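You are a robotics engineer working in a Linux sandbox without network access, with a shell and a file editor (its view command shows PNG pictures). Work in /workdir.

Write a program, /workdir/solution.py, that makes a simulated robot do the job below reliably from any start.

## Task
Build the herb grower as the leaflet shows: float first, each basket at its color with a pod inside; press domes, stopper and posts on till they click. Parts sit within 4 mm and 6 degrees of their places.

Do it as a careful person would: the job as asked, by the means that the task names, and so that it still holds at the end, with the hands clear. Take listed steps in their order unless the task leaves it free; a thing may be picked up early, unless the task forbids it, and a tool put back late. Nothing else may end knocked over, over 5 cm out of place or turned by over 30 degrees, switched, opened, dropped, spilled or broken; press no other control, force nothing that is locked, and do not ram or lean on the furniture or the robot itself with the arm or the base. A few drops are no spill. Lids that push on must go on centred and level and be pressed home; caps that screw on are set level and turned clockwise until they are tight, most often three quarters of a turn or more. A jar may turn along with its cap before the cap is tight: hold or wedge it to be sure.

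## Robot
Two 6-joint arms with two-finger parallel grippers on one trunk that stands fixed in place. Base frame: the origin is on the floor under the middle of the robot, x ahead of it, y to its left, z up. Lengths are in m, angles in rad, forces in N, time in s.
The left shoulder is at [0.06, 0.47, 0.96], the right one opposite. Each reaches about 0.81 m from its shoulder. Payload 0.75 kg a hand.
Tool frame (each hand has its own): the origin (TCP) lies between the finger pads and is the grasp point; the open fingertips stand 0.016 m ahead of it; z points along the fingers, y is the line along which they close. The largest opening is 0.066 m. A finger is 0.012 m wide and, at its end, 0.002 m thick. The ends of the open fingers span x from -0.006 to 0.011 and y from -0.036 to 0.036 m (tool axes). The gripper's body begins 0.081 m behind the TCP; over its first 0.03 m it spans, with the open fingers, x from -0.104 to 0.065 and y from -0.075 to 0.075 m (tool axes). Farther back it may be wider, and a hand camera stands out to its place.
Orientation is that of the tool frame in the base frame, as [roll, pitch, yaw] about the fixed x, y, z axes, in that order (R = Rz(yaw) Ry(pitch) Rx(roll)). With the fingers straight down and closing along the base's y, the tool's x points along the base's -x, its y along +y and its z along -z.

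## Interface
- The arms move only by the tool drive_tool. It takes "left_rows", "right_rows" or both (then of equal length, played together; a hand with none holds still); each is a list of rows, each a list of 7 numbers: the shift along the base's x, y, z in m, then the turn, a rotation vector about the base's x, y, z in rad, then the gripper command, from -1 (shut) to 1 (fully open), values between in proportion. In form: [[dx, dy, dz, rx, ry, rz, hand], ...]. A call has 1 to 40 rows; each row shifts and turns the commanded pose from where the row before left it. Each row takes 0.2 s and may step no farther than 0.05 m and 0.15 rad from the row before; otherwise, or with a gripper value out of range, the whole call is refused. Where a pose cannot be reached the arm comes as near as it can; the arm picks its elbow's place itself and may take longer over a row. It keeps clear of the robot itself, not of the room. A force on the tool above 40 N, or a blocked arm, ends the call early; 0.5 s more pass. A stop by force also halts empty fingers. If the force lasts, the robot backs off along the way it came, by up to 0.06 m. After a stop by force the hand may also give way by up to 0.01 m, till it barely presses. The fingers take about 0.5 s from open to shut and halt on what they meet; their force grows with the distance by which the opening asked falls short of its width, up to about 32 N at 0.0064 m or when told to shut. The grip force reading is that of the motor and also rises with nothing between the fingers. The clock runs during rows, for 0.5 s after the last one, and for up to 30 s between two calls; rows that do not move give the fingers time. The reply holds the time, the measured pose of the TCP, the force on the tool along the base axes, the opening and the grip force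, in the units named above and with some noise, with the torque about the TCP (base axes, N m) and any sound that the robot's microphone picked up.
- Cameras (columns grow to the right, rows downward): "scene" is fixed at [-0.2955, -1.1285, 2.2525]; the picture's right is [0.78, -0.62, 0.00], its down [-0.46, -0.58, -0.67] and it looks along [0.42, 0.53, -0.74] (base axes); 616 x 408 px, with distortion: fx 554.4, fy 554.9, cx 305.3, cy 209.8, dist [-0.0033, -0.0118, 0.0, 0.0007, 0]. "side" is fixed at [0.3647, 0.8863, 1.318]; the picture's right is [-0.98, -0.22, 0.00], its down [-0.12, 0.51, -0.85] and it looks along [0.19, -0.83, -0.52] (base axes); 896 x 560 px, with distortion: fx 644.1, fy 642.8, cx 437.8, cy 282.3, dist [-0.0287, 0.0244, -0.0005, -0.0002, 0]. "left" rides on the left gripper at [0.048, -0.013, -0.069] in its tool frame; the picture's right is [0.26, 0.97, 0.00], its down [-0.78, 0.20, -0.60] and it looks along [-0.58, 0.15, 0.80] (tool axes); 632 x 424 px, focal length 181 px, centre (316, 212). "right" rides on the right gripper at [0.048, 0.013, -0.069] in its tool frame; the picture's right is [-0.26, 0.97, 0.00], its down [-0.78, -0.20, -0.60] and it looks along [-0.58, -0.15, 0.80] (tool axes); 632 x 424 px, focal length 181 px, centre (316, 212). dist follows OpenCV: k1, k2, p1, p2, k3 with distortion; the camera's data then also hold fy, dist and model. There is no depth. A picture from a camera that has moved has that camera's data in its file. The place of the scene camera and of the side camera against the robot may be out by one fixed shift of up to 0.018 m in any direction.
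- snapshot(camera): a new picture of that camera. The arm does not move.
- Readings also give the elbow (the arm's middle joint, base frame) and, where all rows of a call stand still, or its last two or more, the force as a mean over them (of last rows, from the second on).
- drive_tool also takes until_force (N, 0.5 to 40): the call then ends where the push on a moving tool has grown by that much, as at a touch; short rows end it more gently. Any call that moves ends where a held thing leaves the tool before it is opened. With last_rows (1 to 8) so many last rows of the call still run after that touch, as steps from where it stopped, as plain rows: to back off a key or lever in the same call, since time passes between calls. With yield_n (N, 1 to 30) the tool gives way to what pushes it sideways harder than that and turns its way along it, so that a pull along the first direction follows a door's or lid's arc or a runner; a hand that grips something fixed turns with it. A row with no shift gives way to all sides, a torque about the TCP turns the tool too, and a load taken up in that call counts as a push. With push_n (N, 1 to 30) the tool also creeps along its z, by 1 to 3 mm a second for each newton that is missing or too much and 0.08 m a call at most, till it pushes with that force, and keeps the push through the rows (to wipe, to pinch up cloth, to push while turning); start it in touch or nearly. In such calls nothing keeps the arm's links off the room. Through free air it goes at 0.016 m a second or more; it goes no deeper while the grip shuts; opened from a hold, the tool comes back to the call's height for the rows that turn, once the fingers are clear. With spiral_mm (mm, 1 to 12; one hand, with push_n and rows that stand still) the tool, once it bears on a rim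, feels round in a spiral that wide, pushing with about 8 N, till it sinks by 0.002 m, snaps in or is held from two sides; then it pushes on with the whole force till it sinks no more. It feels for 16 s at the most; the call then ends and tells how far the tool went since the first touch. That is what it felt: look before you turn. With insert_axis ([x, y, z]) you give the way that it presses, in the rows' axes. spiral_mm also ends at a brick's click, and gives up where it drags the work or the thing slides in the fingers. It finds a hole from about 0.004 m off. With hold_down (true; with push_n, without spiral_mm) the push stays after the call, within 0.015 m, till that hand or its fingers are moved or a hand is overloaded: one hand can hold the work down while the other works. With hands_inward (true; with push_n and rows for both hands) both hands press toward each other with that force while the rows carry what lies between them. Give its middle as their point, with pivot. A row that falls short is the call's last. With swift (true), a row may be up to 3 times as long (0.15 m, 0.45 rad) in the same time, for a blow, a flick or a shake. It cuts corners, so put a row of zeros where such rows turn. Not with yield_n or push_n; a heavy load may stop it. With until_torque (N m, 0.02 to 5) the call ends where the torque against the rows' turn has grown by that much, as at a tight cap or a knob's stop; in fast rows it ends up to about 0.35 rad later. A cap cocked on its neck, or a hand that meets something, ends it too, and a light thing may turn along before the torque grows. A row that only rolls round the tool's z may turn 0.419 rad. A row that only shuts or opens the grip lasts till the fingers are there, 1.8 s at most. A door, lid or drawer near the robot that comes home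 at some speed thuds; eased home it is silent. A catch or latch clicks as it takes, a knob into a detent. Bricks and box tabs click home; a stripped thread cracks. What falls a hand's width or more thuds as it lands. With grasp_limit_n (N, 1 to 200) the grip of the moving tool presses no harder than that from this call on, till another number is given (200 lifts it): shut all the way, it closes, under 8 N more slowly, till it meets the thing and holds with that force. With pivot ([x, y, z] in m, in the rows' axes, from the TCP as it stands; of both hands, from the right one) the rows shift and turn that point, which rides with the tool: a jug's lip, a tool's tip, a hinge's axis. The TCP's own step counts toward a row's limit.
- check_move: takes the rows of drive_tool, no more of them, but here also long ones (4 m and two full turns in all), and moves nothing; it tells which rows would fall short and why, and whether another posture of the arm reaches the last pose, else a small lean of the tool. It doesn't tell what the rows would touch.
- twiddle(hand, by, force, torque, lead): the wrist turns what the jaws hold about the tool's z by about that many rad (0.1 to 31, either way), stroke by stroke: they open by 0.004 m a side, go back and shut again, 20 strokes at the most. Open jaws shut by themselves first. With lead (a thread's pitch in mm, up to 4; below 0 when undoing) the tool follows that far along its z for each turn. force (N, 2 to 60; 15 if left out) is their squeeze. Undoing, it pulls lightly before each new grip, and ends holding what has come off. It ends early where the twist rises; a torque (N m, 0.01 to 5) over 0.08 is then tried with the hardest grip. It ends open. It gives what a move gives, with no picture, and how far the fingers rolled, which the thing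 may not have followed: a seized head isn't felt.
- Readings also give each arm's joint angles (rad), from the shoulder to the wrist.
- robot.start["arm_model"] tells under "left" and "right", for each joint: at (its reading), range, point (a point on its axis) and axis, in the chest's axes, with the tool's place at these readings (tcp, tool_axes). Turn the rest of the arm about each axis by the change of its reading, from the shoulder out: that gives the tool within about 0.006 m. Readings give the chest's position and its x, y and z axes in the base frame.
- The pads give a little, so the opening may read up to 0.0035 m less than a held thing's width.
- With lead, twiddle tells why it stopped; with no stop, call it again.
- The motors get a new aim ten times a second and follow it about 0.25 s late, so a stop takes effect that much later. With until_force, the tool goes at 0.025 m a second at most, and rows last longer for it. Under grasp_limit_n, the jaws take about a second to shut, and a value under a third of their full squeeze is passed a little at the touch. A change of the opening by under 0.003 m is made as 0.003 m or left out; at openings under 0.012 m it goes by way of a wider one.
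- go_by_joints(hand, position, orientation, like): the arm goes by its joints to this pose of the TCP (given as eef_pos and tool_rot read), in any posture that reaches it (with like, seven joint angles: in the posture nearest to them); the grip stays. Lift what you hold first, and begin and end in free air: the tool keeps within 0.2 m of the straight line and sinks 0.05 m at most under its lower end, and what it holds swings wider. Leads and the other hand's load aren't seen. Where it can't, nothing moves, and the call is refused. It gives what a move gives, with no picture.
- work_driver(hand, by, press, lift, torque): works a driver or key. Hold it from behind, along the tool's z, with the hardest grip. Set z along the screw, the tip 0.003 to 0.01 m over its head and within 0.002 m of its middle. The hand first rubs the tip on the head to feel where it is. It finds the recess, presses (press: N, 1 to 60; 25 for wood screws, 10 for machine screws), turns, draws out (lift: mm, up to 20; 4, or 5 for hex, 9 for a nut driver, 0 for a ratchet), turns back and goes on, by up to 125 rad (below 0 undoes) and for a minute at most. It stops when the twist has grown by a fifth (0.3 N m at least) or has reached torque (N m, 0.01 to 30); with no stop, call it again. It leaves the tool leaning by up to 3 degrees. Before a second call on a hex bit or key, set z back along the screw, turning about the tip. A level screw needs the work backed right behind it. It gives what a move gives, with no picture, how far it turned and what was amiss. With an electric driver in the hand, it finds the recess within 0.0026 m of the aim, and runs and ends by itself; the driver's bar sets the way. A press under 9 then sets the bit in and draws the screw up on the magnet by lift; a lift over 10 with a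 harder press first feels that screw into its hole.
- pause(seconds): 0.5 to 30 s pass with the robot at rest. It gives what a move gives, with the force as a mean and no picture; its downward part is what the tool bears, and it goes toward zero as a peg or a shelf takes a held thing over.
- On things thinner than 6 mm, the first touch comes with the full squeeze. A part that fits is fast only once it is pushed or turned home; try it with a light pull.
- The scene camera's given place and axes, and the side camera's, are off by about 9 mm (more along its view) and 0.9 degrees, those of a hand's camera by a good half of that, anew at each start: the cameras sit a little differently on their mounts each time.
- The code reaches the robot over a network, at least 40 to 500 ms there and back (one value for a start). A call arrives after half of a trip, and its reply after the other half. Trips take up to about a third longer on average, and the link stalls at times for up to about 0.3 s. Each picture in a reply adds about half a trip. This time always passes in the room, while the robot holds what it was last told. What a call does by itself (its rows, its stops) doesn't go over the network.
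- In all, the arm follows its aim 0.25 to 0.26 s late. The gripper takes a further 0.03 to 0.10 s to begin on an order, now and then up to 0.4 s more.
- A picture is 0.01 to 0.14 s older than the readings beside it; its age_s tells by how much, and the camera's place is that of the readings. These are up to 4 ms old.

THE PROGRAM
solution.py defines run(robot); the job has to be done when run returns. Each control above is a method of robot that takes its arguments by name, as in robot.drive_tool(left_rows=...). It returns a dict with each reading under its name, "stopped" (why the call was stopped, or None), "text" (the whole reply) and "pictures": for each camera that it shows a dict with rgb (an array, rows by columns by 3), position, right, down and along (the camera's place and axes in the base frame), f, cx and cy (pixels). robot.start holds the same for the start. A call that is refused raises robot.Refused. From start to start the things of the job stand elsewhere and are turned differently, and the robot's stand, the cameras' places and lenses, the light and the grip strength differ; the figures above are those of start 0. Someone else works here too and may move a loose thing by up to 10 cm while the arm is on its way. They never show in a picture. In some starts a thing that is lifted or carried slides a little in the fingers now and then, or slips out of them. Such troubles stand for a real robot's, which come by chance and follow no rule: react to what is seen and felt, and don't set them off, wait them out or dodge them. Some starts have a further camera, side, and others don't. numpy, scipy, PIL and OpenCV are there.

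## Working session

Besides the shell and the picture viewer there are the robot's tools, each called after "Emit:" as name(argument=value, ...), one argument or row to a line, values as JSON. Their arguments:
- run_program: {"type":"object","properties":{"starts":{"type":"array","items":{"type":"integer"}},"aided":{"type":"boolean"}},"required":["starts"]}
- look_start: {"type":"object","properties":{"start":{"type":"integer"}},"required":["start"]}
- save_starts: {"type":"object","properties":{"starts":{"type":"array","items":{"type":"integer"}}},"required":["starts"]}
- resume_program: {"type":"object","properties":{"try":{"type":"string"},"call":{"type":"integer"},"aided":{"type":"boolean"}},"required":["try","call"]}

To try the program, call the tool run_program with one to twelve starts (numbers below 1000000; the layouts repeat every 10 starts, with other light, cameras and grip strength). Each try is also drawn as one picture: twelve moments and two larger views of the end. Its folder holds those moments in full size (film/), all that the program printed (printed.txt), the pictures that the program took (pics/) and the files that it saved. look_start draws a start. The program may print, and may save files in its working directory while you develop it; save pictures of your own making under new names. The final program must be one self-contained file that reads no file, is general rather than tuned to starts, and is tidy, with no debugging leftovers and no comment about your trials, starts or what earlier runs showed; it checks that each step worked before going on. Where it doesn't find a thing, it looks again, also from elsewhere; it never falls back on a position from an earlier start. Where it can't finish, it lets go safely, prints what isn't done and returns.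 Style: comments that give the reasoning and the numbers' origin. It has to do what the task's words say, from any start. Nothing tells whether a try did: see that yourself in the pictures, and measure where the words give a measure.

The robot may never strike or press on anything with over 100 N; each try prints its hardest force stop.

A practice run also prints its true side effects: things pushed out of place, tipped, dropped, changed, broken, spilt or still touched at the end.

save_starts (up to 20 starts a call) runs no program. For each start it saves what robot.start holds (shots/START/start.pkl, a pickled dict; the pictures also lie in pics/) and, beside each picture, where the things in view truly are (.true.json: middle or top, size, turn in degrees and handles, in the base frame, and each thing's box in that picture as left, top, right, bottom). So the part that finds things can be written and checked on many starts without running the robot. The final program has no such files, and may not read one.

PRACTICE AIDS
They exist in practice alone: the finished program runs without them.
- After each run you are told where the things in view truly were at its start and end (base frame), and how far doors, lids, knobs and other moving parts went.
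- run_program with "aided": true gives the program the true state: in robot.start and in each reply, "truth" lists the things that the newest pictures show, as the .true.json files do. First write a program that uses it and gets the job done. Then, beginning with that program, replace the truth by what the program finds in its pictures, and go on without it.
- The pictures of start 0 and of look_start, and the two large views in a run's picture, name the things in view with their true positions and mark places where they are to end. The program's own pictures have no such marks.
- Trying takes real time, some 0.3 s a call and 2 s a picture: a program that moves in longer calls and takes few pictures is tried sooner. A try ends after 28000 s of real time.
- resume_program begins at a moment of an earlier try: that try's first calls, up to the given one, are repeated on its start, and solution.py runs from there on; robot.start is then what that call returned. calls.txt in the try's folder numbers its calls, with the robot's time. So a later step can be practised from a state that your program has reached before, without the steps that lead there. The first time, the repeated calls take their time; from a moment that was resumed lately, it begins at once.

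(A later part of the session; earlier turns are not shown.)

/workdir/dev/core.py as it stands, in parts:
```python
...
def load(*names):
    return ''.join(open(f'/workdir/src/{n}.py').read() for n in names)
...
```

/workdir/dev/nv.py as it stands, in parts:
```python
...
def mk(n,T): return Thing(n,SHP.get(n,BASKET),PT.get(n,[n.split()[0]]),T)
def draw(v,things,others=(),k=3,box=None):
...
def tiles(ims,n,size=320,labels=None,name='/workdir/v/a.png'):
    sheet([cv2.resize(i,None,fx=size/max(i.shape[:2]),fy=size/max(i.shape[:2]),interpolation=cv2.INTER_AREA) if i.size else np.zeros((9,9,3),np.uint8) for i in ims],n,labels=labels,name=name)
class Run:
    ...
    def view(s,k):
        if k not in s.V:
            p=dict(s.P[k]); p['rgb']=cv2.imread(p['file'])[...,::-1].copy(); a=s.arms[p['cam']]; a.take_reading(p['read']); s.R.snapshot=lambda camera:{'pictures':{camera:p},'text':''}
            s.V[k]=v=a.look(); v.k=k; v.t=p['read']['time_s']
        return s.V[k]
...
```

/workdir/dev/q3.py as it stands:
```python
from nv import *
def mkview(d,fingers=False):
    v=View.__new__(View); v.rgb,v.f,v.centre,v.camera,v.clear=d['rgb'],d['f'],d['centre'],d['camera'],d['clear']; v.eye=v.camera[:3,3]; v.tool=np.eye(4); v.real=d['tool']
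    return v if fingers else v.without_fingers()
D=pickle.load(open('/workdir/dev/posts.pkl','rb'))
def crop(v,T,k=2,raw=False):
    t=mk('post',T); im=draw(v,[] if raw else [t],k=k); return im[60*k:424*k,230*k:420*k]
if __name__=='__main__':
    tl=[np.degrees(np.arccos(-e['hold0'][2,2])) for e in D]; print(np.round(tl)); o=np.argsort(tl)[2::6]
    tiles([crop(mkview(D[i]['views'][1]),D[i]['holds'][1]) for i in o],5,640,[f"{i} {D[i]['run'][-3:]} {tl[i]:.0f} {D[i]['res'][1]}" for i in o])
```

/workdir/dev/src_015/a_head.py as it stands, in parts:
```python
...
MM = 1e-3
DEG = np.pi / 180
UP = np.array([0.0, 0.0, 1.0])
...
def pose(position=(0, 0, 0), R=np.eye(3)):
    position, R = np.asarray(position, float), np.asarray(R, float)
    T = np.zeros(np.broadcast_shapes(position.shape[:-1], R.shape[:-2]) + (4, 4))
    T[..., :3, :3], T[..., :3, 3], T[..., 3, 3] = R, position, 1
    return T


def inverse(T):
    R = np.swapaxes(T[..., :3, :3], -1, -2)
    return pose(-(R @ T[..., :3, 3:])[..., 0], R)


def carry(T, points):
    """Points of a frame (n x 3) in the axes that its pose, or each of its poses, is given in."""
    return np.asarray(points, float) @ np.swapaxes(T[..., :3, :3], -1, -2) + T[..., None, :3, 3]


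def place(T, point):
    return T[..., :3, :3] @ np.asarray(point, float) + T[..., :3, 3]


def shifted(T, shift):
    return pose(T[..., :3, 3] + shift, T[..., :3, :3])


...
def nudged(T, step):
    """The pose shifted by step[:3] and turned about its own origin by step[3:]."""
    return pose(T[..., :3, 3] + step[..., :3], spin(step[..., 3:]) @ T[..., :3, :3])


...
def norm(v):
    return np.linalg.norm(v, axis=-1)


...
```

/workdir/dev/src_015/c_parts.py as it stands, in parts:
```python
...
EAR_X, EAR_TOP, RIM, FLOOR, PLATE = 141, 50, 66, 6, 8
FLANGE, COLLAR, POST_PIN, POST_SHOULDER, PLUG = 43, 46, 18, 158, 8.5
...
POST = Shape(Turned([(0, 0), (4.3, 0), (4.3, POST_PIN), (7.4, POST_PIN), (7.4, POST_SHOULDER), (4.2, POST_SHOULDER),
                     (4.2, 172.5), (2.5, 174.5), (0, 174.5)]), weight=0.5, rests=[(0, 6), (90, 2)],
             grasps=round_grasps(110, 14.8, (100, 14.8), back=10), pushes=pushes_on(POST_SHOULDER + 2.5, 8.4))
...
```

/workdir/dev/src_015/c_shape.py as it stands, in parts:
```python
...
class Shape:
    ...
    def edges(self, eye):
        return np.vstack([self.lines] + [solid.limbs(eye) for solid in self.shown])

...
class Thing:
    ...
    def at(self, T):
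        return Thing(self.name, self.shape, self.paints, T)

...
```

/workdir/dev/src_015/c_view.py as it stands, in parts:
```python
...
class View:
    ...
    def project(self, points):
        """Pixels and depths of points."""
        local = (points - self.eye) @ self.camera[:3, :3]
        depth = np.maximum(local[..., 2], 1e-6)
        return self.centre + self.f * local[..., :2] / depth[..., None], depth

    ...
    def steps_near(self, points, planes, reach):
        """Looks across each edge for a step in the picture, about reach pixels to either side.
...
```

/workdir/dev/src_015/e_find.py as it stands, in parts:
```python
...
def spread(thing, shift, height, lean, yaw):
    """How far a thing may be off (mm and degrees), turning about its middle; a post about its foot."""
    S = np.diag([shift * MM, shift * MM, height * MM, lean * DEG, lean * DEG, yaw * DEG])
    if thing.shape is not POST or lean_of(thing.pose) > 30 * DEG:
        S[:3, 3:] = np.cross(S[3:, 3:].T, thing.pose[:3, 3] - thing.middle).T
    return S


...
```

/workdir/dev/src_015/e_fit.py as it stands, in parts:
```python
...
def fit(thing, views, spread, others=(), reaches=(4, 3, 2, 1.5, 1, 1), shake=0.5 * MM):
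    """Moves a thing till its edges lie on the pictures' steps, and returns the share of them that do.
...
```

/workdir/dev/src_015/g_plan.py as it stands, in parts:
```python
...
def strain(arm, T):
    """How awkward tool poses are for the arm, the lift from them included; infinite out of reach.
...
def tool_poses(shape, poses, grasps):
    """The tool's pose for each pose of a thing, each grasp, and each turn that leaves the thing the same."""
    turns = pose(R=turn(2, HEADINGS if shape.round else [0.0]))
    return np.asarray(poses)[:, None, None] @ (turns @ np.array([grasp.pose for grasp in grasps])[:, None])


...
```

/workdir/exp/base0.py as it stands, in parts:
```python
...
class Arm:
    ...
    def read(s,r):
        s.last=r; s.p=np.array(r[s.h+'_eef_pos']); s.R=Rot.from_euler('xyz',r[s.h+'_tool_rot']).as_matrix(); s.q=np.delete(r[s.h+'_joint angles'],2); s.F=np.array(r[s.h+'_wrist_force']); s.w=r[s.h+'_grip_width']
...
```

```bash
cd /workdir && ls runs | sed 's/_start.*//' | sort | uniq -c | tail -12; for r in runs/01[0-5]_start*; do if [ -f $r/out.txt ]; then n=$(grep -c "shut post .* 8.4 " $r/out.txt); [ $n -gt 0 ] && echo $r $(grep "shut post .* 8.4 " $r/out.txt | awk '{print $1":"$4}'); fi; done; sed -n '/^def tipped/,/^def /p;/^def ranked/,/^def /p;/^def second_thoughts/,/^def /p;/^def spread/,/^def /p;/^def showing/,/^def /p' src/e_find.py
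```

```text
      1 004
      1 005
      4 006
     10 007
     10 008
     10 009
     12 010
     12 011
     12 012
     12 013
      1 014
     12 015
runs/010_start40 2019:7.4
runs/010_start41 2172:7.6
runs/010_start51 2034:7.5
runs/011_start52 616:13.3 620:7.5
runs/011_start55 608:7.3
runs/011_start56 883:7.4
runs/011_start62 575:13.3 582:7.6
runs/011_start63 1054:13.3 1059:13.3 1063:13.3 1067:7.5
runs/012_start66 2429:7.5 2549:13.4 2554:13.4 2560:13.4 2587:13.4 2592:13.4 2597:13.4 2602:13.4 2607:13.3 2612:13.3 2641:13.6 2646:13.8 2651:13.5 2656:13.5 2662:13.5 2734:13.3 2741:0.0 2782:7.5
runs/012_start67 2041:7.5
runs/012_start68 1866:0.0 1900:7.5
runs/012_start71 1677:0.0 1699:7.6
runs/012_start73 2292:7.6 2390:7.3
runs/012_start75 1950:7.5
runs/015_start86 1893:7.5 1985:0.0 2007:7.0 2046:0.0 2069:0.0 2092:7.5
runs/015_start87 2283:7.6 2374:7.6
runs/015_start91 1952:7.4
runs/015_start93 2170:13.4 2179:7.6
def spread(thing, shift, height, lean, yaw):
    """How far a thing may be off (mm and degrees), turning about its middle; a post about its foot."""
    S = np.diag([shift * MM, shift * MM, height * MM, lean * DEG, lean * DEG, yaw * DEG])
    if thing.shape is not POST or lean_of(thing.pose) > 30 * DEG:
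        S[:3, 3:] = np.cross(S[3:, 3:].T, thing.pose[:3, 3] - thing.middle).T
    return S


def likeness(thing, views, others):
def showing(thing, views):
    """The pictures that show some of the thing, the nearest first."""
    points = carry(thing.pose, thing.shape.skin)
    views = [view for view in views if view.at(view.clear, view.project(points)[0]).mean() > (0.3 if thing.shape.round else 0.12)]
    return sorted(views, key=lambda view: norm(view.eye - thing.middle))


def ranked(thing, poses, views, others, rough=True):
def ranked(thing, poses, views, others, rough=True):
    """The thing fitted from each of the poses, as (score, edges, paint, thing), the best first."""
    trials = []
    for T in poses:
        trial = thing.at(T)
        near = showing(trial, views)[:12]
        if trial.shape.round:
            loose = spread(trial, 5, 4, 4, 10) if 0.5 < lean_of(T) < 2.6 else spread(trial, 6, 6, 3, 3)
            edges = fit(trial, near, loose, others, (4, 3, 2, 1.5, 1))
        else:
            # Reaching far, a fit would use height and lean to put two parallel edges on one step.
            if rough:
                fit(trial, near, spread(trial, 6, 0.2, 0.02, 3), others, (6, 5, 4, 3, 2))
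            edges = fit(trial, near, spread(trial, 3, 1.5, 0.4, 1.5), others, (2, 2, 1.5, 1, 1))
        paint = likeness(trial, near, others)
        skin = carry(trial.pose, trial.shape.skin) + 4 * MM * UP          # clear of what it stands on
        # Where pictures leave it open, a thing is rather as it was than not, and rather not upside down.
        belief = 1.12 if T is thing.pose else 0.88 if lean_of(T) > 2.6 else 1
        if not any((other.distance(skin) < -2 * MM).mean() > 0.15
                   or other.shape is trial.shape and norm(other.middle - trial.middle) < 14 * MM for other in others):
            trials.append((belief * edges * (paint + 0.2), edges, paint, trial))
    return sorted(trials, key=lambda trial: -trial[0])


def tipped(thing):
def tipped(thing):
    """Poses of a standing thing that leans: a post about its foot, in the play of its socket (8 degrees),
    anything else about its middle, as on a tray's edge or a seat's rim."""
    most, pivot = (8 * DEG, 0 * UP) if thing.shape is POST else (28 * DEG, thing.shape.middle)
    return [pose(place(thing.pose, pivot), turn(2, heading) @ turn(1, lean)) @ pose(-pivot)
            for lean in (most / 2, most) for heading in HEADINGS[::3]]


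def on_edge(thing, others):
def second_thoughts(thing, trials, views, others):
    """A fit stays near where it began, so unless nearly all edges were found the best trial is tried again.
    A standing thing is tipped, if there is a reason why it might lean. A long thing is slid along its long
    edges, which fit anywhere, and then, as long as that helps, moved each way by the 5 mm between its edges."""
    def tried(poses, rough):
        return sorted(trials + ranked(trials[0][3], poses, views, others, rough), key=lambda trial: -trial[0])

    if not trials or trials[0][1] > 0.8:
        return trials
    best = trials[0][3]
    if best.shape.round:
        may_lean = lean_of(best.pose) < 40 * DEG and best.shape is not POST and (thing.askew or on_edge(best, others))
        return tried(tipped(best) if may_lean else [], True)
    trials = tried([best.pose @ pose([side * far * MM, 0, 0]) for far in (0, 12, 25, 38, 51) for side in (1, -1)][1:], True)
    kicks = [(5, 0, 0, 0, 0, 0), (0, 4, 0, 0, 0, 0), (0, 0, 0, 0, 0, 2)]
    if best.shape in (DECK, LAMP):              # these may lie askew on their seats
        kicks += [(0, 0, 6, 0, 0, 0), (0, 0, 0, 4, 0, 0), (0, 0, 0, 10, 0, 0), (0, 0, 0, 0, 2.5, 0), (0, 0, 0, 0, 6, 0)]
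    kicks = nudged(pose(), np.vstack([np.zeros(6), kicks, np.negative(kicks)]) * np.repeat([MM, DEG], 3))
    for _ in range(4):
        before, T = trials[0][1], trials[0][3].pose
        if best.shape is TROUGH and thing.pose is not None:
            T = pose([*T[:2, 3], thing.pose[2, 3]], turn(2, heading_of(T)))
        if before < 0.85:
            trials = tried(T @ kicks, False)
        if trials[0][1] < before + 0.02:
            break
    return trials


def leaflet_guesses(views, table):
```

```bash
cd /workdir/dev && cat > u1.py <<'EOF'
from nv import *
import glob,re
E=[]
for d in sorted(glob.glob('/workdir/runs/01[0-5]_start*')):
    if not os.path.exists(d+'/out.txt'): continue
    txt=open(d+'/out.txt').read()
    sh=[(float(m[1]),float(m[2])) for m in re.finditer(r'^(\d+) shut post (\S+) 8.4 ',txt,re.M)]
    if not sh: continue
    r=Run(d)
    ms=[n for n in r.N if n['tag']=='measure' and n['things'][0][0]=='post']
    ks=sorted({n['t'] for n in ms})
    for t in ks:
        n=[x for x in ms if x['t']==t][0]; k1=n['pic']
        tr=[T for nm,T in n['room'] if nm=='trough'][0]; P=n['things'][0][1]
        seats=[tr@pose(np.array([x,0,EAR_TOP-POST_PIN])*MM) for x in(-EAR_X,EAR_X)]; seat=min(seats,key=lambda s:norm(s[:3,3]-P[:3,3]))
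        kk=[x['k'] for x in ms if x['t']==t]
        hv=[x for x in r.N if x['tag']=='hover' and x['things'][0][0]=='post' and 0<x['t']-t<14]
        nxt=[s for s in sh if 0<s[0]-t<30]
        if not hv: continue
        kk.append(hv[0]['k']); V=[r.view(k) for k in kk]
        E.append(dict(run=d[-11:],t=t,seat=seat,est=P,hov=hv[0]['things'][0][1],shut=nxt[:1],room=n['room'],views=[dict(rgb=v.rgb,f=v.f,centre=v.centre,camera=v.camera,clear=v.clear,tool=v.tool) for v in V]))
        print(d[-11:],round(t),kk,nxt[:1],(P[:3,3]-seat[:3,3])*1000,P[:2,2]/DEG,hv[0]['things'][0][1][:2,2]/DEG,flush=True)
pickle.dump(E,open('loose.pkl','wb'))
EOF
python u1.py
```

```text
010_start40 2007 [226, 227, 228] [(2019.0, 7.4)] [ 0.4 -0.4  2.8] [0.2 0.6] [0.2 0.6]
010_start41 2161 [235, 236, 237] [(2172.0, 7.6)] [-0.4 -0.1  2.3] [0.9 1.3] [0.6 0.9]
010_start51 2021 [203, 204, 205] [(2034.0, 7.5)] [0.4 0.1 2.9] [-0.6  0.4] [-0.6  0.4]
011_start52 604 [61, 62, 63] [(616.0, 13.3)] [-0.7 -1.   0.8] [0.7 2.4] [1.6 3.3]
011_start55 596 [73, 74, 75] [(608.0, 7.3)] [-0.9 -0.1  4. ] [-1.6  0.3] [-1.7  0.5]
011_start56 873 [95, 96, 97] [(883.0, 7.4)] [1.9 0.2 0.8] [-1.  -0.4] [-0.5  0. ]
011_start62 538 [59, 60, 61] [] [-9.1  0.1  0.5] [ 4.8 -2.6] [ 3.7 -2.6]
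011_start62 566 [66, 67, 68] [(575.0, 13.3)] [-2.9 -0.6 -0.6] [1.2 2.3] [2.6 2.9]
011_start63 1045 [81, 82, 83] [(1054.0, 13.3)] [ 3.4  4.2 -2.5] [-3.4 -2.8] [-2.2 -1.9]
012_start66 2418 [250, 251, 252] [(2429.0, 7.5)] [-0.3 -0.4  1.5] [-0.4  1. ] [-0.8  1.3]
012_start66 2509 [258, 259, 260] [] [ 5.6 -3.7 -3.7] [0.9 2.9] [0.5 3.2]
012_start66 2521 [261, 262, 263] [(2549.0, 13.4)] [ 5.1  3.9 -0.6] [0.4 0. ] [0.4 0. ]
012_start66 2534 [264, 265, 266] [(2549.0, 13.4)] [ 8.8  0.7 -5.5] [-2.3 -0. ] [-1.4  0.1]
012_start66 2576 [267, 268, 269] [(2587.0, 13.4)] [ 8.8  0.7 -8. ] [-1.7 -0.2] [-0.7 -0.7]
012_start66 2627 [270, 271, 272] [(2641.0, 13.6)] [ 8.4  0.7 -8.8] [-0.6 -0. ] [ 0.3 -0.1]
012_start66 2721 [282, 283, 284] [(2734.0, 13.3)] [-4.   6.5  0.3] [ 4.1 -3.2] [ 3.8 -3.7]
012_start66 2771 [289, 290, 291] [(2782.0, 7.5)] [-3.5 -4.2  3.6] [-2.6  2. ] [-3.4  1.7]
012_start67 2030 [234, 235, 236] [(2041.0, 7.5)] [ 0.9 -2.1  7.3] [-2.   3.3] [-2.2  3.1]
012_start68 1853 [199, 200, 201] [(1866.0, 0.0)] [ 1.5 -1.3 -1.6] [ 2.  -2.4] [ 2.2 -2.7]
012_start68 1876 [202, 203, 204] [(1900.0, 7.5)] [8.9 4.9 0.3] [-5.8  0.2] [-5.8  0.2]
012_start68 1889 [205, 206, 207] [(1900.0, 7.5)] [2.6 3.5 3.8] [-0.1 -1.1] [-0.2 -1.3]
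012_start71 1665 [185, 186, 187] [(1677.0, 0.0)] [2.8 2.4 7. ] [1.5 1.7] [1.6 1.2]
012_start71 1688 [188, 189, 190] [(1699.0, 7.6)] [1.2 2.1 3.7] [-2.1 -0.3] [-1.6 -0. ]
012_start73 2276 [218, 219, 220] [(2292.0, 7.6)] [ 0.1 -0.3  3.8] [ 1.2 -0.1] [ 1.4 -0.7]
012_start73 2377 [226, 227, 228] [(2390.0, 7.3)] [2.  2.5 2.5] [-2.8 -2.4] [-2.3 -2.8]
012_start75 1939 [228, 229, 230] [(1950.0, 7.5)] [ 0.9 -1.   0.9] [-3.1  2.2] [-2.6  1.3]
015_start86 1882 [216, 217, 218] [(1893.0, 7.5)] [2.  0.  0.2] [-4.9 -1.2] [-5.2 -1.5]
015_start86 1973 [224, 225, 226] [(1985.0, 0.0)] [ 3.   0.5 -3.9] [ 1. -3.] [ 1.8 -2.6]
015_start86 1996 [227, 228, 229] [(2007.0, 7.0)] [-0.8 -0.9  2.4] [2.4 3.4] [2.3 3.5]
015_start86 2034 [232, 233, 234] [(2046.0, 0.0)] [-0.4  0.9  3.2] [-4.4  0.5] [-5.4  0.8]
015_start86 2055 [235, 236, 237] [(2069.0, 0.0)] [-1.3  0.4  0.5] [2.7 2.5] [2.4 2.9]
015_start86 2079 [238, 239, 240] [(2092.0, 7.5)] [-0.6 -0.5  3.6] [-2.   2.1] [-2.1  2. ]
015_start87 2270 [230, 231, 232] [(2283.0, 7.6)] [-0.7  0.5  1.4] [ 3.4 -0.3] [2.5 0.2]
015_start87 2363 [238, 239, 240] [(2374.0, 7.6)] [-4.2  2.   4.1] [ 3.8 -2. ] [ 3.6 -2. ]
015_start91 1939 [198, 199, 200] [(1952.0, 7.4)] [1.7 0.6 1.4] [-2.7 -2.8] [-2.6 -2.5]
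015_start93 2159 [217, 218, 219] [(2170.0, 13.4)] [-1.1  7.   1.4] [ 0.1 -4.5] [-0.  -4.4]
```

```bash
cd /workdir/dev && cat > u2.py <<'EOF'
from q3 import *
E=pickle.load(open('/workdir/dev/loose.pkl','rb'))
def mv(d):
    v=mkview(d,True); v.tool=d['tool']; return v
def cr(v,T,raw=False,k=4):
    t=mk('post',T); im=draw(v,[] if raw else [t],k=k); uv=v.project(carry(T,POST.skin))[0]; c=(uv.min(0)+uv.max(0))/2; h=max(np.ptp(uv,axis=0).max()/2+12,45)
    lo=np.clip(c-h,0,[600,400]).astype(int)*k; hi=np.clip(c+h,20,[632,424]).astype(int)*k; return im[lo[1]:hi[1],lo[0]:hi[0]]
if __name__=='__main__':
    idx=[int(a) for a in sys.argv[1:]]; ims=[];L=[]
    for i in idx:
        e=E[i]
        for d in e['views']: ims.append(cr(mv(d),e['hov'])); L.append(f"{i} {e['run'][-2:]} {e['shut']}")
    tiles(ims,6,300,L)
EOF
python u2.py 0 3 8 18 21 27 29 30
```

```text
(no output)
```

View /workdir/v/a.png

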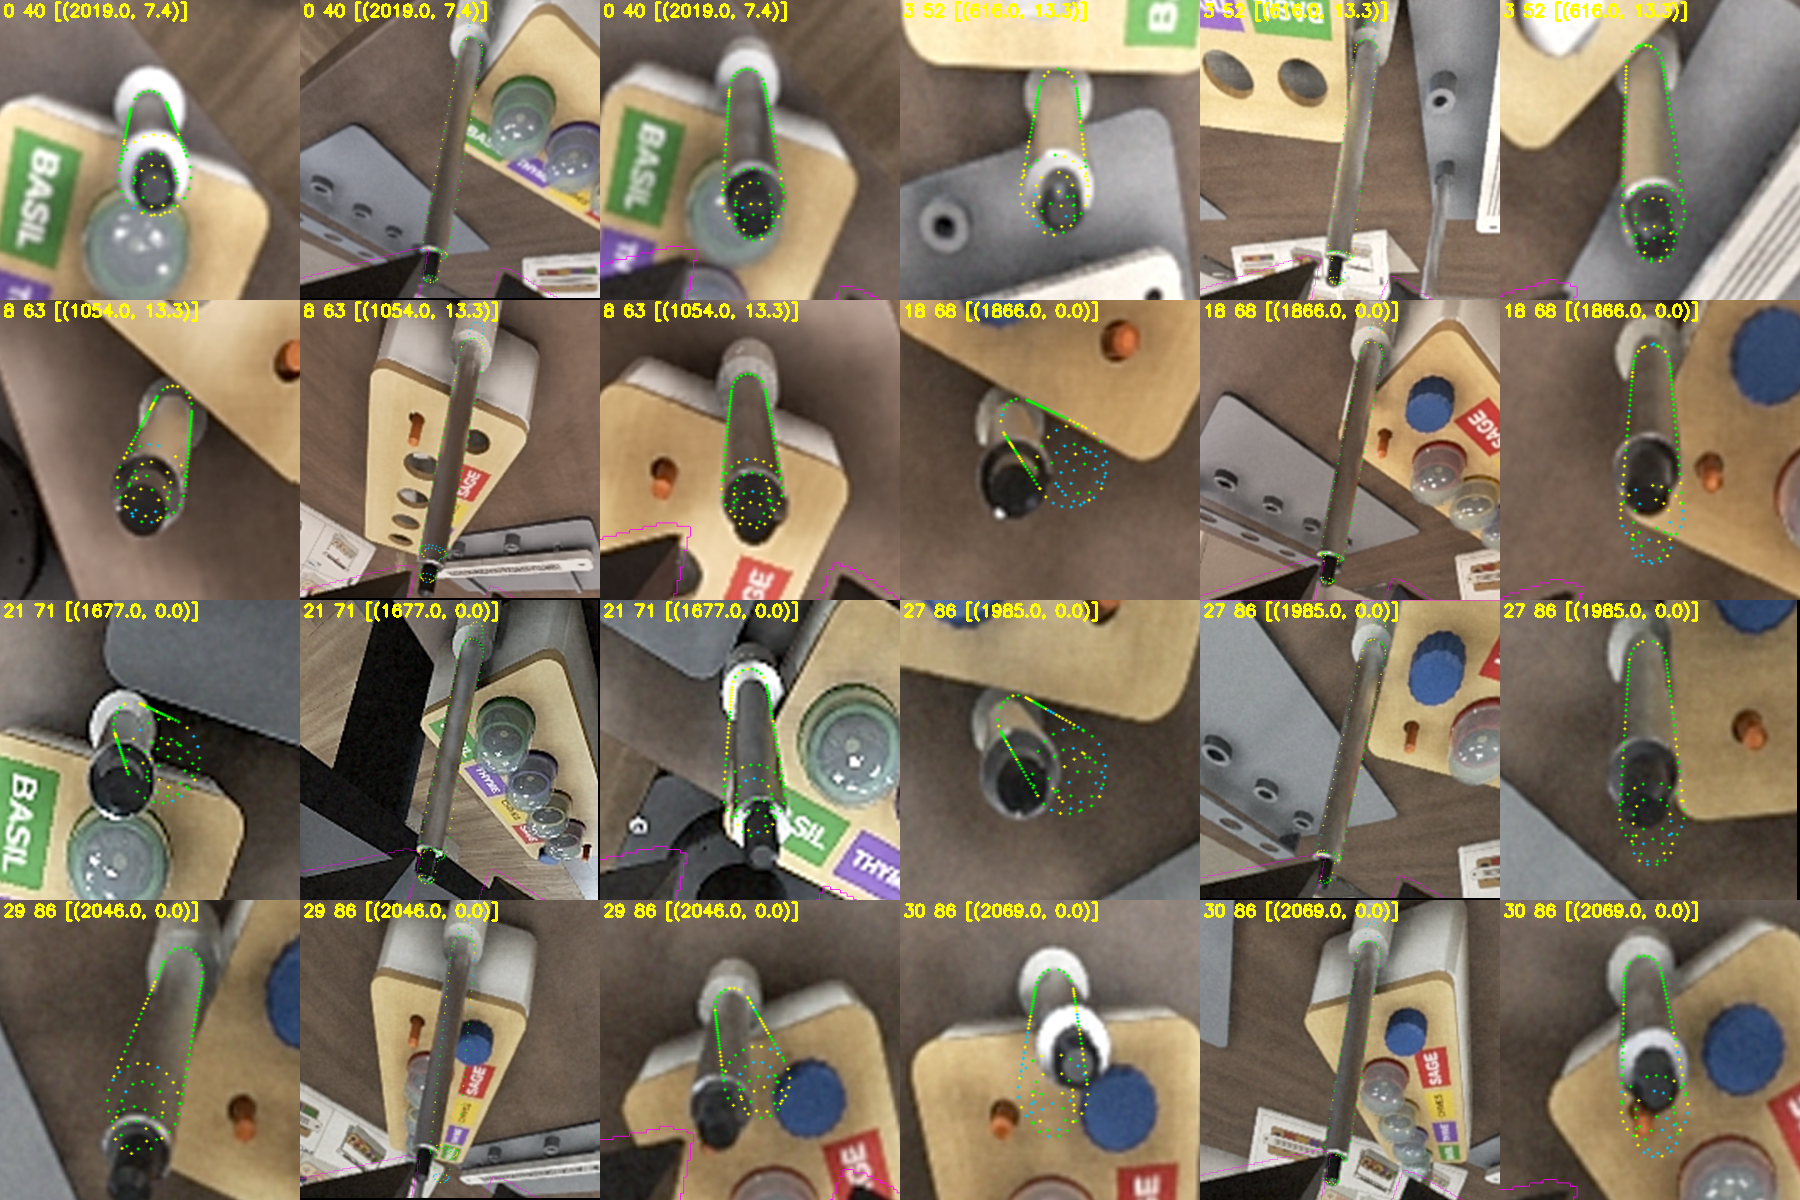

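```bash
cd /workdir/dev && cat > u3.py <<'EOF'
from u2 import *
def parts(thing,view,others):
    points, planes = view.edges(thing, others)
    if len(points)<5: return [0,0,0,0]
    h=(points-thing.pose[:3,3])@thing.pose[:3,2]/MM
    off, sure, scale = view.steps_near(points, planes, 1)
    good=sure**2*np.exp(-(off/(.8+.2*MM*scale))**2)
    return [good[m].sum()/(m.sum()+2) for m in (h<50,(h>157)&(h<159),h>159,h>171)]
def dark(T,view):
    e=place(inverse(T),view.eye); a=np.arctan2(e[1],e[0])+np.linspace(-.9,.9,5); u=np.c_[np.cos(a),np.sin(a),0*a]
    p=view.project(carry(T,(4.2*u[:,None]+np.array([161.5,164,167,170])[:,None]*UP).reshape(-1,3)*MM))[0]
    return np.log(view.at(view.rgb,p).mean(-1)+15).mean()
def search(e,V,step=1.5):
    O=[mk(*x) for x in e['room'] if x[0] in('deck','trough')]; out=[]
    for x in np.arange(-6,6.1,step):
      for y in np.arange(-6,6.1,step):
        if np.hypot(x,y)>6.1: continue
        t=mk('post',nudged(shifted(e['seat'],3*MM*UP),np.array([0,0,0,-y*DEG,x*DEG,0])))
        ed=fit(t,V,spread(t,1,1.5,1,1),O,reaches=(3,2,1.5,1,1))
        out.append((ed,*np.mean([parts(t,v,O) for v in V],0),np.mean([dark(t.pose,v) for v in V]),t.pose))
    return out
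if __name__=='__main__':
    k=int(sys.argv[1]); R={}
    for i,e in list(enumerate(E))[k::2]:
        V=[mv(d) for d in e['views']]; t0=time.time(); R[i]=[search(e,V[:2]),search(e,V)]
    print(time.time()-t0); pickle.dump(R,open(f'/tmp/l{k}.pkl','wb'))
EOF
(python u3.py 0 & python u3.py 1; wait); cat > u4.py <<'EOF'
from u2 import *
R={**pickle.load(open('/tmp/l0.pkl','rb')),**pickle.load(open('/tmp/l1.pkl','rb'))}
def best(H,w=(1,0,.5,.5,.5,-.3)): return max(H,key=lambda h:np.dot(w,h[:6]))
top=lambda T:place(T,[0,0,.16])*1000
if __name__=='__main__':
  for i,e in enumerate(E):
    b2,b3=best(R[i][0]),best(R[i][1]); c=best(R[i][1],(1,0,0,0,0,0)); d=best(R[i][1],(1,1,0,0,.7,0))
    print(i,e['run'][-2:],e['shut'][0][1] if e['shut'] else '','e',np.array(b3[:6])*10,'lean',b3[6][:2,2]/DEG,'foot',(b3[6][:3,3]-e['seat'][:3,3])*1000,'| 2v',top(b2[6])-top(b3[6]),'edges only',round(norm(top(c[6])-top(b3[6])),1),round(norm(top(d[6])-top(b3[6])),1),'old',top(e['hov'])-top(b3[6]))
EOF
python u4.py
```

```text
2.0041682720184326
1.9174189567565918
0 40 7.4 e [ 8.5  6.8  5.2  6.   5.8 39.2] lean [0.2 0.7] foot [ 0.4 -0.2  3.2] | 2v [-0.1 -0.2 -0.1] edges only 0.0 0.0 old [ 0.4  0.3 -0.4]
1 41 7.6 e [ 9.1  7.4  6.4  5.7  5.4 40.1] lean [0.8 1.4] foot [-0.4 -0.   2.7] | 2v [ 0.1 -0.1 -0.3] edges only 0.0 0.0 old [ 0.1 -0.4 -0.4]
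2 51 7.5 e [ 9.   7.4  5.7  7.2  6.8 37.8] lean [-0.6  0.3] foot [ 0.2 -0.1  3.4] | 2v [ 0.1  0.2 -0.2] edges only 0.0 0.0 old [-0.4 -0.4 -0.5]
3 52 13.3 e [ 8.7  6.3  6.5  6.1  5.9 42. ] lean [0.5 2.2] foot [-0.4 -0.2  2.1] | 2v [ 0.1 -0.   0.3] edges only 0.4 0.0 old [ 1.6  0.9 -1.6]
4 55 7.3 e [ 7.8  6.7  6.   4.7  4.4 38.6] lean [-1.6  0.4] foot [-0.5 -0.1  3.6] | 2v [ 0.1  0.1 -0. ] edges only 0.0 0.0 old [ 0.1 -0.2  0.3]
5 56 7.4 e [ 8.3  4.4  5.2  4.7  4.  36.6] lean [-0.5 -0.4] foot [0.2 0.  3. ] | 2v [ 0.   0.1 -0.1] edges only 0.0 0.0 old [ 0.1  1.1 -2.3]
6 62  e [ 7.7  4.6  4.8  4.7  4.7 42.2] lean [0.7 2.2] foot [-0.1 -0.7  2.2] | 2v [-0.5  0.1  0.4] edges only 0.0 0.0 old [  0.5 -11.6  -2. ]
7 62 13.3 e [ 8.2  5.1  5.2  5.1  4.9 40.8] lean [0.8 2.2] foot [-1.1 -0.4  3. ] | 2v [-0.1  0.1  0.1] edges only 0.0 0.0 old [ 2.   0.7 -3.8]
8 63 13.3 e [ 8.3  6.5  5.5  4.9  4.3 36.4] lean [-1.7 -0.4] foot [0.2 0.2 4.1] | 2v [-1.2 -2.  -0.9] edges only 0.0 0.0 old [-0.4 -1.3 -6.9]
9 66 7.5 e [ 8.   6.2  5.   5.7  5.6 39.2] lean [-0.6  1.2] foot [ 0.1 -0.4  3.8] | 2v [-0.1 -0.1  0.5] edges only 0.0 0.0 old [-0.6  0.2 -2.4]
10 66  e [ 7.5  6.7  5.3  4.7  4.4 39.6] lean [ 0.5 -0.5] foot [0.9 0.7 2.5] | 2v [-1.8  0.4  0.1] edges only 1.3 0.0 old [ 4.4  5.1 -6.5]
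11 66 13.4 e [ 8.4  6.4  5.7  5.2  5.1 42.2] lean [ 0.1 -0.5] foot [0.5 0.7 3.9] | 2v [ 0.4  0.  -0.1] edges only 0.0 0.0 old [ 5.5  4.8 -4.5]
12 66 13.4 e [ 8.   6.3  5.5  3.9  3.8 38.4] lean [ 0.1 -0.7] foot [1.5 1.2 3.6] | 2v [-0.4 -0.1 -0.1] edges only 0.0 0.0 old [ 2.3  1.5 -9.2]
13 66 13.4 e [ 8.   4.7  5.4  4.1  3.8 39.8] lean [ 0.9 -0.6] foot [1.  1.2 3.4] | 2v [ 3.7 -0.6  0.2] edges only 0.0 0.0 old [  2.9  -0.2 -11.4]
14 66 13.6 e [ 8.   6.6  5.2  5.1  4.8 40.2] lean [ 1.6 -0.4] foot [0.9 0.8 3.6] | 2v [-0.  -0.3 -0. ] edges only 0.0 0.0 old [  3.1   1.4 -12.2]
15 66 13.3 e [ 8.1  6.3  4.5  5.   4.7 38.2] lean [ 2.5 -1.5] foot [0.5 0.4 2.9] | 2v [-0.2  0.3 -0.1] edges only 0.0 0.0 old [-0.5  0.1 -3.1]
16 66 7.5 e [ 8.   6.5  5.8  4.3  4.1 41.5] lean [-2.1  2.2] foot [0.9 0.1 4.2] | 2v [ 0.2  0.4 -0. ] edges only 0.6 0.0 old [-8.  -6.1 -0.8]
17 67 7.5 e [ 9.5  6.1  7.8  7.4  7.2 38.7] lean [-1.4  0.7] foot [ 0.4 -0.1  4.6] | 2v [ 0.  0. -0.] edges only 0.0 0.0 old [-1.6  4.   2.4]
18 68 0.0 e [ 8.7  6.7  6.3  4.9  4.6 38.1] lean [0.2 0. ] foot [0.4 0.3 2.8] | 2v [-0.2  0.4  0.2] edges only 0.0 0.0 old [ 7.2 -9.7 -4.6]
19 68 7.5 e [ 8.5  6.3  6.1  5.3  4.9 37.6] lean [0.6 0.3] foot [0.3 0.3 2.7] | 2v [ 0.2 -0.2  0.1] edges only 0.0 0.0 old [-9.3  4.4 -3.1]
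20 68 7.5 e [ 9.1  7.1  6.4  5.7  5.1 37.5] lean [0.6 0.3] foot [0.2 0.  2.8] | 2v [-0.1  0.4  0.1] edges only 0.0 0.0 old [-0.1 -0.3  0.8]
21 71 0.0 e [ 8.9  6.6  6.7  6.   6.  36.8] lean [-0.6 -0.4] foot [ 0.9 -0.2  2. ] | 2v [-0.8 -0.6  0.1] edges only 0.0 2.1 old [8.  6.3 4.9]
22 71 7.6 e [ 9.4  7.   7.5  5.1  3.8 38. ] lean [-1.2  1.3] foot [ 0.6 -0.6  2.5] | 2v [-0.1  0.3  0.1] edges only 0.0 0.0 old [-0.3 -0.6  1.1]
23 73 7.6 e [ 9.1  6.9  7.1  5.7  5.4 37. ] lean [ 1.3 -0.3] foot [-0.1 -0.2  3.4] | 2v [-0.3 -0.6  0.2] edges only 0.0 0.9 old [-0.  -0.6  0.3]
24 73 7.3 e [ 9.3  7.4  7.3  5.8  5.4 36.8] lean [-0.7 -0.8] foot [0.4 0.8 4.3] | 2v [-0.  -0.2 -0. ] edges only 0.0 0.0 old [-3.4 -4.7 -2. ]
25 75 7.5 e [ 7.8  5.7  5.3  5.1  4.9 38.3] lean [-1.9  0.6] foot [-0.1  0.3  2.1] | 2v [-0.   0.1 -0. ] edges only 1.0 0.0 old [-1.2  0.1 -1.3]
26 86 7.5 e [ 8.8  7.2  6.1  5.4  5.  37.6] lean [-0.6  0.2] foot [ 0.3 -0.8  3.1] | 2v [-0.2  0.2 -0.6] edges only 0.0 0.0 old [-10.7  -4.2  -3.5]
27 86 0.0 e [ 8.8  7.1  5.7  4.7  4.4 38.3] lean [ 0. -1.] foot [-0.1  0.3  2.7] | 2v [0.  0.2 0.1] edges only 0.0 0.0 old [ 8.2 -5.3 -6.7]
28 86 7.0 e [ 8.7  6.3  6.9  4.6  4.  37.1] lean [0.5 1.3] foot [0.1 0.1 3.3] | 2v [-0.2 -0.7 -0.3] edges only 0.0 0.0 old [ 4.6  5.3 -1.2]
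29 86 0.0 e [ 8.8  6.   6.   5.6  5.3 35.8] lean [-1.8 -0.7] foot [0.1 0.3 3. ] | 2v [-0.4 -0.4  0.1] edges only 0.0 0.0 old [-10.    4.   -0.4]
30 86 0.0 e [ 8.7  7.   7.1  5.4  5.  40.3] lean [-1.2  1.7] foot [0.1 0.4 2.8] | 2v [-0.1 -0.1 -0.1] edges only 0.0 0.0 old [ 8.9  3.2 -2.4]
31 86 7.5 e [ 9.2  6.9  6.9  4.   4.1 38.8] lean [-2.1  2. ] foot [-0.8 -0.1  3.6] | 2v [ 0.5  0.1 -0.1] edges only 0.0 0.0 old [-0.3 -0.2 -0. ]
32 87 7.6 e [ 8.8  7.4  5.6  5.8  5.3 36.4] lean [0.7 0.2] foot [0.1 0.1 3.3] | 2v [-0.   0.   0.1] edges only 0.0 0.0 old [ 3.5  0.3 -2. ]
33 87 7.6 e [ 8.6  6.4  5.9  5.2  5.  36.9] lean [ 1.4 -0.7] foot [-0.5 -0.3  5. ] | 2v [-0.6  0.4 -1.6] edges only 0.0 0.0 old [ 1.7 -0.9 -1.3]
34 91 7.4 e [ 7.9  4.6  5.8  3.4  3.6 40.7] lean [-1.2 -0.5] foot [ 0.1 -0.2  3.5] | 2v [ 0.4 -0.7 -0.6] edges only 0.0 0.0 old [-2.8 -5.  -2.3]
35 93 13.4 e [ 9.1  7.5  6.5  5.9  5.4 39.4] lean [-0.6 -1.6] foot [0.7 0.  3.5] | 2v [ 0.  -0.2 -0.2] edges only 0.0 0.0 old [ 0.1 -0.7 -2.4]
```

```bash
cd /workdir && grep -n "next_move\|cheapest(" src/*.py; cd dev; cat > u5.py <<'EOF'
from nv import *
import glob
for d in sorted(glob.glob('/workdir/runs/01[25]_start*'),key=lambda d:d[-1]):
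    r=Run(d); ns=[n for n in r.N if n['tag']=='line up' and n['things'][0][0]=='post']
    if not ns: continue
    n=ns[0]; tr=[T for nm,T in n['room'] if nm=='trough'][0]; s=d[-11:]
    for x in(-EAR_X,EAR_X):
        P=tr@pose(np.array([x,0,EAR_TOP-POST_PIN+3])*MM)
        c=[min(strain(a,tool_poses(POST,[P],G)).min() for a in r.arms.values()) for G in ([g for g in POST.grasps if g.pose[2,2]<-.45],POST.pushes)]
        s+=f"  | {P[:2,3]*100} put {c[0]:.2f} push {c[1]:.2f}"
    print(s)
EOF
python u5.py
```

```text
src/g_plan.py:77:    def next_move(self, thing, goal):
src/g_plan.py:98:            route, total = cheapest(costs.min(-1) + 0.15 * ~checked, goal is None)
src/g_plan.py:139:            return self.next_move(thing, goal)
src/g_plan.py:217:def cheapest(costs, anywhere):
src/j_job.py:123:                    move = self.planner.next_move(self.float, way[0])
src/j_job.py:147:                move = self.planner.next_move(thing, seat.release)
015_start90  | [37.5  7. ] put 0.00 push 0.00  | [63. 19.] put 0.55 push 0.57
012_start70  | [37.5  7.2] put 0.00 push 0.00  | [62.8 19.5] put 0.37 push 0.56
012_start71  | [42.4 23.8] put 0.00 push 0.00  | [42.9 -4.4] put 0.06 push 0.09
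015_start91  | [49.2 24. ] put 0.00 push 0.00  | [47.2 -4.1] put 0.22 push 0.25
015_start92  | [52.5 16.7] put 0.06 push 0.06  | [ 44.6 -10.4] put 0.00 push 0.02
015_start93  | [60.  25.7] put 0.09 push 0.16  | [38.4  7.5] put 0.00 push 0.00
012_start73  | [59.8 26. ] put 0.08 push 0.15  | [38.2  7.8] put 0.00 push 0.00
15_start114  | [66.8 23.8] put 0.58 push 0.77  | [42.3  9.9] put 0.00 push 0.00
15_start134  | [67.  23.8] put 0.58 push 0.77  | [42.5  9.9] put 0.00 push 0.00
15_start124  | [67.  23.9] put 0.58 push 0.77  | [42.4 10.1] put 0.00 push 0.00
012_start64  | [67.  23.8] put 0.59 push 0.77  | [42.3 10.2] put 0.00 push 0.00
012_start65  | [63.4 31.4] put 0.20 push 0.25  | [41.1 14.1] put 0.00 push 0.00
015_start95  | [63.5 31.2] put 0.23 push 0.25  | [41. 14.] put 0.00 push 0.00
012_start75  | [63.2 31.4] put 0.16 push 0.25  | [41.3 13.8] put 0.00 push 0.00
015_start86  | [63.2 31.9] put 0.16 push 0.25  | [44.8 10.5] put 0.00 push 0.02
012_start66  | [63.3 32. ] put 0.17 push 0.25  | [45.  10.5] put 0.00 push 0.02
015_start87  | [37.4 26.4] put 0.00 push 0.00  | [62.9 14.3] put 0.60 push 0.78
012_start67  | [37.5 26.4] put 0.00 push 0.00  | [63.  14.3] put 0.61 push 0.79
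015_start88  | [69.  21.2] put 0.85 push 1.05  | [41.  18.7] put 0.00 push 0.00
012_start68  | [68.9 21.3] put 0.84 push 1.04  | [40.8 18.7] put 0.00 push 0.00
012_start69  | [36.3  3.5] put 0.00 push 0.02  | [60.7 17.6] put 0.29 push 0.41
015_start89  | [36.9  3. ] put 0.00 push 0.01  | [60.8 17.8] put 0.30 push 0.41
```

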